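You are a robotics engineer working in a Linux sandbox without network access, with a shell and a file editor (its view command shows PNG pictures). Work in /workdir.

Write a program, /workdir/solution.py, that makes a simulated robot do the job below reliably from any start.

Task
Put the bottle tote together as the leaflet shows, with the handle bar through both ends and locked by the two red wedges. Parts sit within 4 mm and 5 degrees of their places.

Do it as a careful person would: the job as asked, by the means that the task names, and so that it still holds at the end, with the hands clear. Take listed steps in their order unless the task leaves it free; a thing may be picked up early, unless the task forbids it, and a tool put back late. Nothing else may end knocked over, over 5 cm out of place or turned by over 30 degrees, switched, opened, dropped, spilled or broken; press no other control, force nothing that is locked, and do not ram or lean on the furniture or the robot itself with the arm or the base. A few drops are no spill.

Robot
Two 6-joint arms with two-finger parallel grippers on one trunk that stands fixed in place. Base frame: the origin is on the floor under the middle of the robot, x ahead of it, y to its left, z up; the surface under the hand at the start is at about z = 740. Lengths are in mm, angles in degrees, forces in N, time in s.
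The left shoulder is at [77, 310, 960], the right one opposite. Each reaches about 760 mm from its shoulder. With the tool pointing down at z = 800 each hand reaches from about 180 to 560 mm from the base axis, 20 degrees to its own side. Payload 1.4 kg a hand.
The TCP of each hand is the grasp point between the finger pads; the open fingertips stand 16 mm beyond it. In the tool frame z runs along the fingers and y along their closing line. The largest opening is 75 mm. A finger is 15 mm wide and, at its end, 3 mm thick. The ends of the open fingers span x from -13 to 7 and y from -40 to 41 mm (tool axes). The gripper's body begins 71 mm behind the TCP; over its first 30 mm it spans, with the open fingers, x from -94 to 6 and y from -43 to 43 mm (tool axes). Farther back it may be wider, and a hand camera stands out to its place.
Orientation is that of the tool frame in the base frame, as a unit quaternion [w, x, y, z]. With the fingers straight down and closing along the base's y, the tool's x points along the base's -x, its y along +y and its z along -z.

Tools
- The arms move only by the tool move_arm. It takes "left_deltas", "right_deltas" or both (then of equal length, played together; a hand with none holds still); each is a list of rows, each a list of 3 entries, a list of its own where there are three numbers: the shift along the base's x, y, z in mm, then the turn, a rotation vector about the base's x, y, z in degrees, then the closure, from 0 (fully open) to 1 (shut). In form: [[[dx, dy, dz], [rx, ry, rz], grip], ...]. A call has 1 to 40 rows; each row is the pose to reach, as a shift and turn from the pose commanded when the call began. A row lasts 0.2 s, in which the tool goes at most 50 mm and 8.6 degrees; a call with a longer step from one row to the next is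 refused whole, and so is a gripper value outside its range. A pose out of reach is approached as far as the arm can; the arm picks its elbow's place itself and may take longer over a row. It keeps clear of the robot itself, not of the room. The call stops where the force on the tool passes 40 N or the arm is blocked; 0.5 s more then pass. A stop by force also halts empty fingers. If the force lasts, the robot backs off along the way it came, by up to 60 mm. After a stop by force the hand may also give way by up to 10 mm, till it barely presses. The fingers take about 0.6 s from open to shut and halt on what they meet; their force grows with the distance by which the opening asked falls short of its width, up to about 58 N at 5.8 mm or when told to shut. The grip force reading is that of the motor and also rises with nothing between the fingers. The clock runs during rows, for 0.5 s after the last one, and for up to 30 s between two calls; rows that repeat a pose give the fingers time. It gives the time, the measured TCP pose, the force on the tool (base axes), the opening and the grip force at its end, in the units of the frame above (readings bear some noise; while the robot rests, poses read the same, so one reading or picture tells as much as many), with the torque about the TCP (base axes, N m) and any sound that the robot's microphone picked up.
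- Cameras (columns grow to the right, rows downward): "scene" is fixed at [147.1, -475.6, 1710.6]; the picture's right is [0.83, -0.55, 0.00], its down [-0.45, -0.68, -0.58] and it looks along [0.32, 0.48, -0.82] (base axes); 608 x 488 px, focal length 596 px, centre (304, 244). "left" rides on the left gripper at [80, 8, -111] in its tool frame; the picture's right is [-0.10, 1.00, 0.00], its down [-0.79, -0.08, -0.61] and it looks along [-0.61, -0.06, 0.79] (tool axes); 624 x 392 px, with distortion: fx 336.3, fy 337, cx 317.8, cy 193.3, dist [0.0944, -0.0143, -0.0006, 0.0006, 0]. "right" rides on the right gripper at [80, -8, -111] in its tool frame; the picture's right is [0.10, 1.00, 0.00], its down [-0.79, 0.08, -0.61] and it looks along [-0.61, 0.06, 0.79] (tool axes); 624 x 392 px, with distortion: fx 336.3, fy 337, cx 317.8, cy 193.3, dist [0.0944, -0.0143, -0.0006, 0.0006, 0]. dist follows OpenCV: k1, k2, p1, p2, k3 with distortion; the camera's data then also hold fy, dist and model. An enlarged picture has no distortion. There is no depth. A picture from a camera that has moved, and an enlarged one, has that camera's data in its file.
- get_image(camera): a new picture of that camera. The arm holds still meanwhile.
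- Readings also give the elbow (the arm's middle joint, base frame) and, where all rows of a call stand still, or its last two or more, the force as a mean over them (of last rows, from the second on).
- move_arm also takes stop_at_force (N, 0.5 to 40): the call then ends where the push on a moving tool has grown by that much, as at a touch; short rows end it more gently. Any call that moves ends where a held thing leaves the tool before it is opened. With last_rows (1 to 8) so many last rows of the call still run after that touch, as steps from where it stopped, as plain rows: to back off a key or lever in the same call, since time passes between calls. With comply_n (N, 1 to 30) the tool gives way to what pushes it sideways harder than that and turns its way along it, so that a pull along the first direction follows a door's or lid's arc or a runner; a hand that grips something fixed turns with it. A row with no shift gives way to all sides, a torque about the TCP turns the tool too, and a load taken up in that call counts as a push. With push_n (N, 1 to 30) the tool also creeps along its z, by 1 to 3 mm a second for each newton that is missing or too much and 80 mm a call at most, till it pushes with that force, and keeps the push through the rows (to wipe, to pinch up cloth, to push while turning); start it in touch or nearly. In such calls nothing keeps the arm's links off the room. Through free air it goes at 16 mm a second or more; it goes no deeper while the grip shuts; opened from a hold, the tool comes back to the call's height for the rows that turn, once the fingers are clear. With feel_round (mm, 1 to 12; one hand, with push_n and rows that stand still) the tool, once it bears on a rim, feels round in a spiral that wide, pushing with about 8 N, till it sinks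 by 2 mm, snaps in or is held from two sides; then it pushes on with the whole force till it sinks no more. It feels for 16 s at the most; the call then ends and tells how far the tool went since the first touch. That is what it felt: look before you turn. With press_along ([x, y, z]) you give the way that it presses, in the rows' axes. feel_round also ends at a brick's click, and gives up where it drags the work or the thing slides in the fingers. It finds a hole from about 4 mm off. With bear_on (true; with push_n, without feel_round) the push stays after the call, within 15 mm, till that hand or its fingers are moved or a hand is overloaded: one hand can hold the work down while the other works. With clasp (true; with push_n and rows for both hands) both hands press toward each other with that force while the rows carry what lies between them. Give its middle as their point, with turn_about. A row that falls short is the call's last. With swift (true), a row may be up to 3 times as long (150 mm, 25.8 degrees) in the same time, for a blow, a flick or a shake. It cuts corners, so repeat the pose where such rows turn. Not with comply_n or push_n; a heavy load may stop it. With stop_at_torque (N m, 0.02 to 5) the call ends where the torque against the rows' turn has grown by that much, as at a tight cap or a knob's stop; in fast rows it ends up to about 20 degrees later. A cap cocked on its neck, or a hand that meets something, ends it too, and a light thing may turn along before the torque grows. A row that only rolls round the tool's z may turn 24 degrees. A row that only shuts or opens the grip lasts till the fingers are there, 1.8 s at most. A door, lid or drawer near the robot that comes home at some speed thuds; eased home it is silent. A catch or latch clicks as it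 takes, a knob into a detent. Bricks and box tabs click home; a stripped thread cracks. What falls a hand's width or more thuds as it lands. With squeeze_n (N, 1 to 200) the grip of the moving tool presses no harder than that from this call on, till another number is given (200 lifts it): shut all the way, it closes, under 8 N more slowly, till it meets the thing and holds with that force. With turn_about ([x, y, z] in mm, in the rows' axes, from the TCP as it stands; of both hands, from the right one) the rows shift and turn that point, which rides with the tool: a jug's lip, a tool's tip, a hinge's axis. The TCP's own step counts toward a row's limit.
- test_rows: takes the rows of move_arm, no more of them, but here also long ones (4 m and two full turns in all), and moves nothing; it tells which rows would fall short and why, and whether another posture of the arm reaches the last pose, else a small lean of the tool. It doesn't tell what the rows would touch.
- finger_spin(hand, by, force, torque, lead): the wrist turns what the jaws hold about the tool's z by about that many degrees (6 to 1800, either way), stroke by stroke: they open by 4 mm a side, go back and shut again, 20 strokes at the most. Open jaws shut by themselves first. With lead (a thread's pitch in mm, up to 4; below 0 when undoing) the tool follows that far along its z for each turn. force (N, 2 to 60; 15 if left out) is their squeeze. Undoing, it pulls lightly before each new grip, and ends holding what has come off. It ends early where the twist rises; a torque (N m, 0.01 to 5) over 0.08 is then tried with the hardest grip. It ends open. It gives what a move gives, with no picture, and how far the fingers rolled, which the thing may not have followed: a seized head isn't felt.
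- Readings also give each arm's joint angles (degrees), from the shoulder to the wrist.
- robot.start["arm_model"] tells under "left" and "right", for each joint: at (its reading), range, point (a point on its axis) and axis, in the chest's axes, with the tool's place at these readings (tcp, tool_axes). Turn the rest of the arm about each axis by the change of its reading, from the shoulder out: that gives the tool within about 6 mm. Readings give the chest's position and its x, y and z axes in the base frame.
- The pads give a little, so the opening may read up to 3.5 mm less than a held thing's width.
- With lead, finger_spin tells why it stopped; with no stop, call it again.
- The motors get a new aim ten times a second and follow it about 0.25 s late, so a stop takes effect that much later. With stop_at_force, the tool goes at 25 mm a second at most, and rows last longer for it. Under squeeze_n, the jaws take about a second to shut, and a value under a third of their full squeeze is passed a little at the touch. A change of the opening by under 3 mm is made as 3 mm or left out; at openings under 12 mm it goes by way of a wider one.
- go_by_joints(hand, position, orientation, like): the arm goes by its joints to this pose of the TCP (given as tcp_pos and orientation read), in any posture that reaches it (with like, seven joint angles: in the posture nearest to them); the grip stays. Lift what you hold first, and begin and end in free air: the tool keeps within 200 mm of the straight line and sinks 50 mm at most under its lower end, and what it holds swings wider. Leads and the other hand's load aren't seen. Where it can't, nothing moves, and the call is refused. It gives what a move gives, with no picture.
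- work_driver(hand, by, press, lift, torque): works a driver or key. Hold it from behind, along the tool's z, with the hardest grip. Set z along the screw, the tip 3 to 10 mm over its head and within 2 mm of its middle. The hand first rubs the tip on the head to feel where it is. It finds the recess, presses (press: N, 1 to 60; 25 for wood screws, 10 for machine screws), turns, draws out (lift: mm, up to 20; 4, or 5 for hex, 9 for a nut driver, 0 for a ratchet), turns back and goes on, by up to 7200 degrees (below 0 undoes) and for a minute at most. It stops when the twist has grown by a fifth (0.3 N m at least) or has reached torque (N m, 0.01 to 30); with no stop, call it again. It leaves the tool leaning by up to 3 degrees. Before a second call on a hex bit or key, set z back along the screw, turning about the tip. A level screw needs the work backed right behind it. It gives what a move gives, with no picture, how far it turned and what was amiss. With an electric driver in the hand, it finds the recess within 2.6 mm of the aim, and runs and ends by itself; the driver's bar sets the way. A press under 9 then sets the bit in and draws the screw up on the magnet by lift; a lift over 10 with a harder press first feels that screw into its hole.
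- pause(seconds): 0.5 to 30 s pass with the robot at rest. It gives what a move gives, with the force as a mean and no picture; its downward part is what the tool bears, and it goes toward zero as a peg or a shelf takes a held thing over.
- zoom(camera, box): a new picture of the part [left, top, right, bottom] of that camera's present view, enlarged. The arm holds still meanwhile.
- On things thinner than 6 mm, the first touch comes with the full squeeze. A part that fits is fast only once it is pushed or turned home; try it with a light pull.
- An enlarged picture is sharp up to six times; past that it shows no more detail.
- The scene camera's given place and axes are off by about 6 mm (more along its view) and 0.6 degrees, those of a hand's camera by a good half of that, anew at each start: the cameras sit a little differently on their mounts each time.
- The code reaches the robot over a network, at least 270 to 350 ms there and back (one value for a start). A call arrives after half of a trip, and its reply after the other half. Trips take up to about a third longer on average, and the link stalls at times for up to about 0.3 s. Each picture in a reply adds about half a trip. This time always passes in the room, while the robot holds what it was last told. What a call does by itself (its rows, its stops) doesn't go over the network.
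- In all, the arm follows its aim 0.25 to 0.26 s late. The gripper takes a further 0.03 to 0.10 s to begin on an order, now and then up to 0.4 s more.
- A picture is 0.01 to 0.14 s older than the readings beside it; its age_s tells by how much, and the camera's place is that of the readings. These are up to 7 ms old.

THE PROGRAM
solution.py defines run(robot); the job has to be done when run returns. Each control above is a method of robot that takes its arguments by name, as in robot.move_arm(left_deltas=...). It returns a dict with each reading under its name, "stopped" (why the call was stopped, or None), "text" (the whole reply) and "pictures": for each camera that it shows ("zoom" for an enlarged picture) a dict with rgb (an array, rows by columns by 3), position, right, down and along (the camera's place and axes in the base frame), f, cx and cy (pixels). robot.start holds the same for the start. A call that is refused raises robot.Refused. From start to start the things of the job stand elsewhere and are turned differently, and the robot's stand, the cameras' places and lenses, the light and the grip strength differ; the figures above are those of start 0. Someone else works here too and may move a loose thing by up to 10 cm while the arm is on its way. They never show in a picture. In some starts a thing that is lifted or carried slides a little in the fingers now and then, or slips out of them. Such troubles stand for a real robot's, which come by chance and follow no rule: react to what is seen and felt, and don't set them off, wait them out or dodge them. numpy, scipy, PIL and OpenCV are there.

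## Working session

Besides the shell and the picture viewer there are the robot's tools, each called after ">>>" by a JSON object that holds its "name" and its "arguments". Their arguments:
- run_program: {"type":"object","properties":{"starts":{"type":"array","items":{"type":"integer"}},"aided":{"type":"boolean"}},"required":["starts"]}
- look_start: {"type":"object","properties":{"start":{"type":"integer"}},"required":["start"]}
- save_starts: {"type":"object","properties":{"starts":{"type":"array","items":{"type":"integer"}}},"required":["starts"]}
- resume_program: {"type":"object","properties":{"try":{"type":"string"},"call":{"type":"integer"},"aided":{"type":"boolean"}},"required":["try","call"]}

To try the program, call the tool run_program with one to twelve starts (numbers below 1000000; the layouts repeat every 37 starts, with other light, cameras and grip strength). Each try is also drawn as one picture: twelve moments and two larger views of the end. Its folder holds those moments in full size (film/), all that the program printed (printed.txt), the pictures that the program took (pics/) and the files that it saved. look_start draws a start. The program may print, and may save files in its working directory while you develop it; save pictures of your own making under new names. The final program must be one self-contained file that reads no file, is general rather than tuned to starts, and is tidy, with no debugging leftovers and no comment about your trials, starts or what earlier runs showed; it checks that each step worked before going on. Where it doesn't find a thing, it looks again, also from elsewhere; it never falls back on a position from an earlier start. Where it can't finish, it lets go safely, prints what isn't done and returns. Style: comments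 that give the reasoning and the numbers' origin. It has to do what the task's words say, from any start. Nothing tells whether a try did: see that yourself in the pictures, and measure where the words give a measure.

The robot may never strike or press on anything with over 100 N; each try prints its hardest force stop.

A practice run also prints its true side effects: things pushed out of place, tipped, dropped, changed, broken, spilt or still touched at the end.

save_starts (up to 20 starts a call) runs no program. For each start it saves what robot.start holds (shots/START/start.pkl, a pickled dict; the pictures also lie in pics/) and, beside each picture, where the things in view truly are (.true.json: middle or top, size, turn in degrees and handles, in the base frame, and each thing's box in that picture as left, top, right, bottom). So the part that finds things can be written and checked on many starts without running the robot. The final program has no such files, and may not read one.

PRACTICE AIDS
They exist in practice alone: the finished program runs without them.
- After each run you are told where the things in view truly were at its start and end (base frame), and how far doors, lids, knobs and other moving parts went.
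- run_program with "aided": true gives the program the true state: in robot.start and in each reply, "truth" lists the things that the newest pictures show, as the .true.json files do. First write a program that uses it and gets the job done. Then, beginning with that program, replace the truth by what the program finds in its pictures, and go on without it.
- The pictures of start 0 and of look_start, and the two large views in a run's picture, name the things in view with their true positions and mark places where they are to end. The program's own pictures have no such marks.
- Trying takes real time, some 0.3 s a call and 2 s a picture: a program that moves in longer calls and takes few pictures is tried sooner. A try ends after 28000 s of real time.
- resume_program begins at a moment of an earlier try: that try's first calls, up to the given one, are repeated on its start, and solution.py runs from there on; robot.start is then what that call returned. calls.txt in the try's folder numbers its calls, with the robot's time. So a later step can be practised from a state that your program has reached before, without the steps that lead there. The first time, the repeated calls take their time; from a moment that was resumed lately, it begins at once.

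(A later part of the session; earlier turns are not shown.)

```bash
cd /workdir && head -c 900 runs/035_start33/calls.txt; echo; echo ...; for s in 32 33 34 35 36 156 158 159 160 161 162 163; do f=runs/035_start$s/calls.txt; echo "$s thud:$(grep -ci thud $f) blocked:$(grep -ci block $f) left-tool:$(grep -ci 'left the\|leaves the\|slip\|lost' $f) refused:$(grep -ci refus $f) same:$(cmp -s runs/035_start$s/solution.py solution.py && echo y)"; done; cat runs/035_start*/calls.txt | sed -E 's/[-0-9.]+//g' | cut -c1-110 | sort | uniq -c | sort -rn | head -20; sed -n 2432,2465p solution.py
```

```text
1 0.2 s get_image
2 4.6 s zoom
3 11.2 s move_arm
4 11.5 s get_image
5 20.7 s move_arm
6 21.0 s get_image
7 27.2 s move_arm
8 32.4 s move_arm
9 32.8 s get_image
10 40.6 s move_arm
11 40.9 s get_image
12 50.1 s move_arm
13 50.4 s get_image
14 56.3 s move_arm
15 61.7 s move_arm
16 66.9 s move_arm
17 67.2 s get_image
18 76.6 s move_arm
19 76.9 s get_image
20 84.1 s move_arm
21 90.4 s move_arm
22 90.7 s get_image
23 97.3 s move_arm
24 103.1 s move_arm
25 103.4 s get_image
26 111.7 s move_arm
27 112.1 s get_image
28 118.9 s move_arm
29 119.2 s zoom
30 119.7 s zoom
31 120.2 s zoom
32 155.7 s move_arm
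33 156.0 s zoom
34 156.5 s get_image
35 157.1 s zoom
36 162.1 s move_arm
37 164.1 s move_arm
38 165.6 s move_arm
39 166.8 s move_arm
40 168.4 s move_arm
41 170.7 s move_arm
42 171.0 s get_image
43 171.5 s zoom
44 180.9 s move_arm
45 186.3 s move_arm
46 186.6 s zoom
47 187.1 s zoom
48 187.6 s get_im
...
32 thud:0 blocked:0 left-tool:0 refused:0 same:y
33 thud:0 blocked:0 left-tool:0 refused:0 same:y
34 thud:0 blocked:0 left-tool:0 refused:0 same:y
35 thud:0 blocked:0 left-tool:0 refused:0 same:y
36 thud:0 blocked:0 left-tool:0 refused:0 same:y
156 thud:0 blocked:0 left-tool:0 refused:0 same:y
158 thud:0 blocked:0 left-tool:0 refused:0 same:y
159 thud:0 blocked:0 left-tool:0 refused:0 same:y
160 thud:0 blocked:0 left-tool:0 refused:0 same:y
161 thud:0 blocked:0 left-tool:0 refused:0 same:y
162 thud:0 blocked:0 left-tool:0 refused:0 same:y
163 thud:0 blocked:0 left-tool:0 refused:0 same:y
   2677   s move_arm
   2202   s zoom
   1240   s get_image
                if not surveyed:
                    self.survey()
                    surveyed = True
                if upset:
                    self.follow_board()
                job = self.take_stock()
                if not job and inspected:
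                    return
                steps[job] += 1
                if job and steps[job] > 16:  # a job takes two to four
                    raise DeadEnd(f"the {job.name} couldn't be put in")
                inspected = not job
                self.step(job, upset) if job else self.inspect()
                upset = False
            except MISHAPS as mishap:
                print(mishap)
                upset = True
        raise DeadEnd("too much went wrong")

    def leave(self):
        """Lay down whatever is still held and take both hands out of the way, in up to four tries."""
        for arm in 4 * sorted(self.arms, key=lambda arm: not arm.load):
            try:
                self.lay_down(arm) if arm.load else self.park(arm)
            except MISHAPS as mishap:
                print(mishap)


class Insertion:
    """Takes a held part along its way, looking after every step.

    Each small move ends about 0.5 mm off by chance, and the joints allow 0.75 mm.  So the part is lined up
    just before each gate and tried; where it doesn't pass, it is lifted and tried again.  It is never dragged,
    as the parts that it meets stand loose.  The arm is so soft that a miss presses with 1 or 2 N only."""
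```

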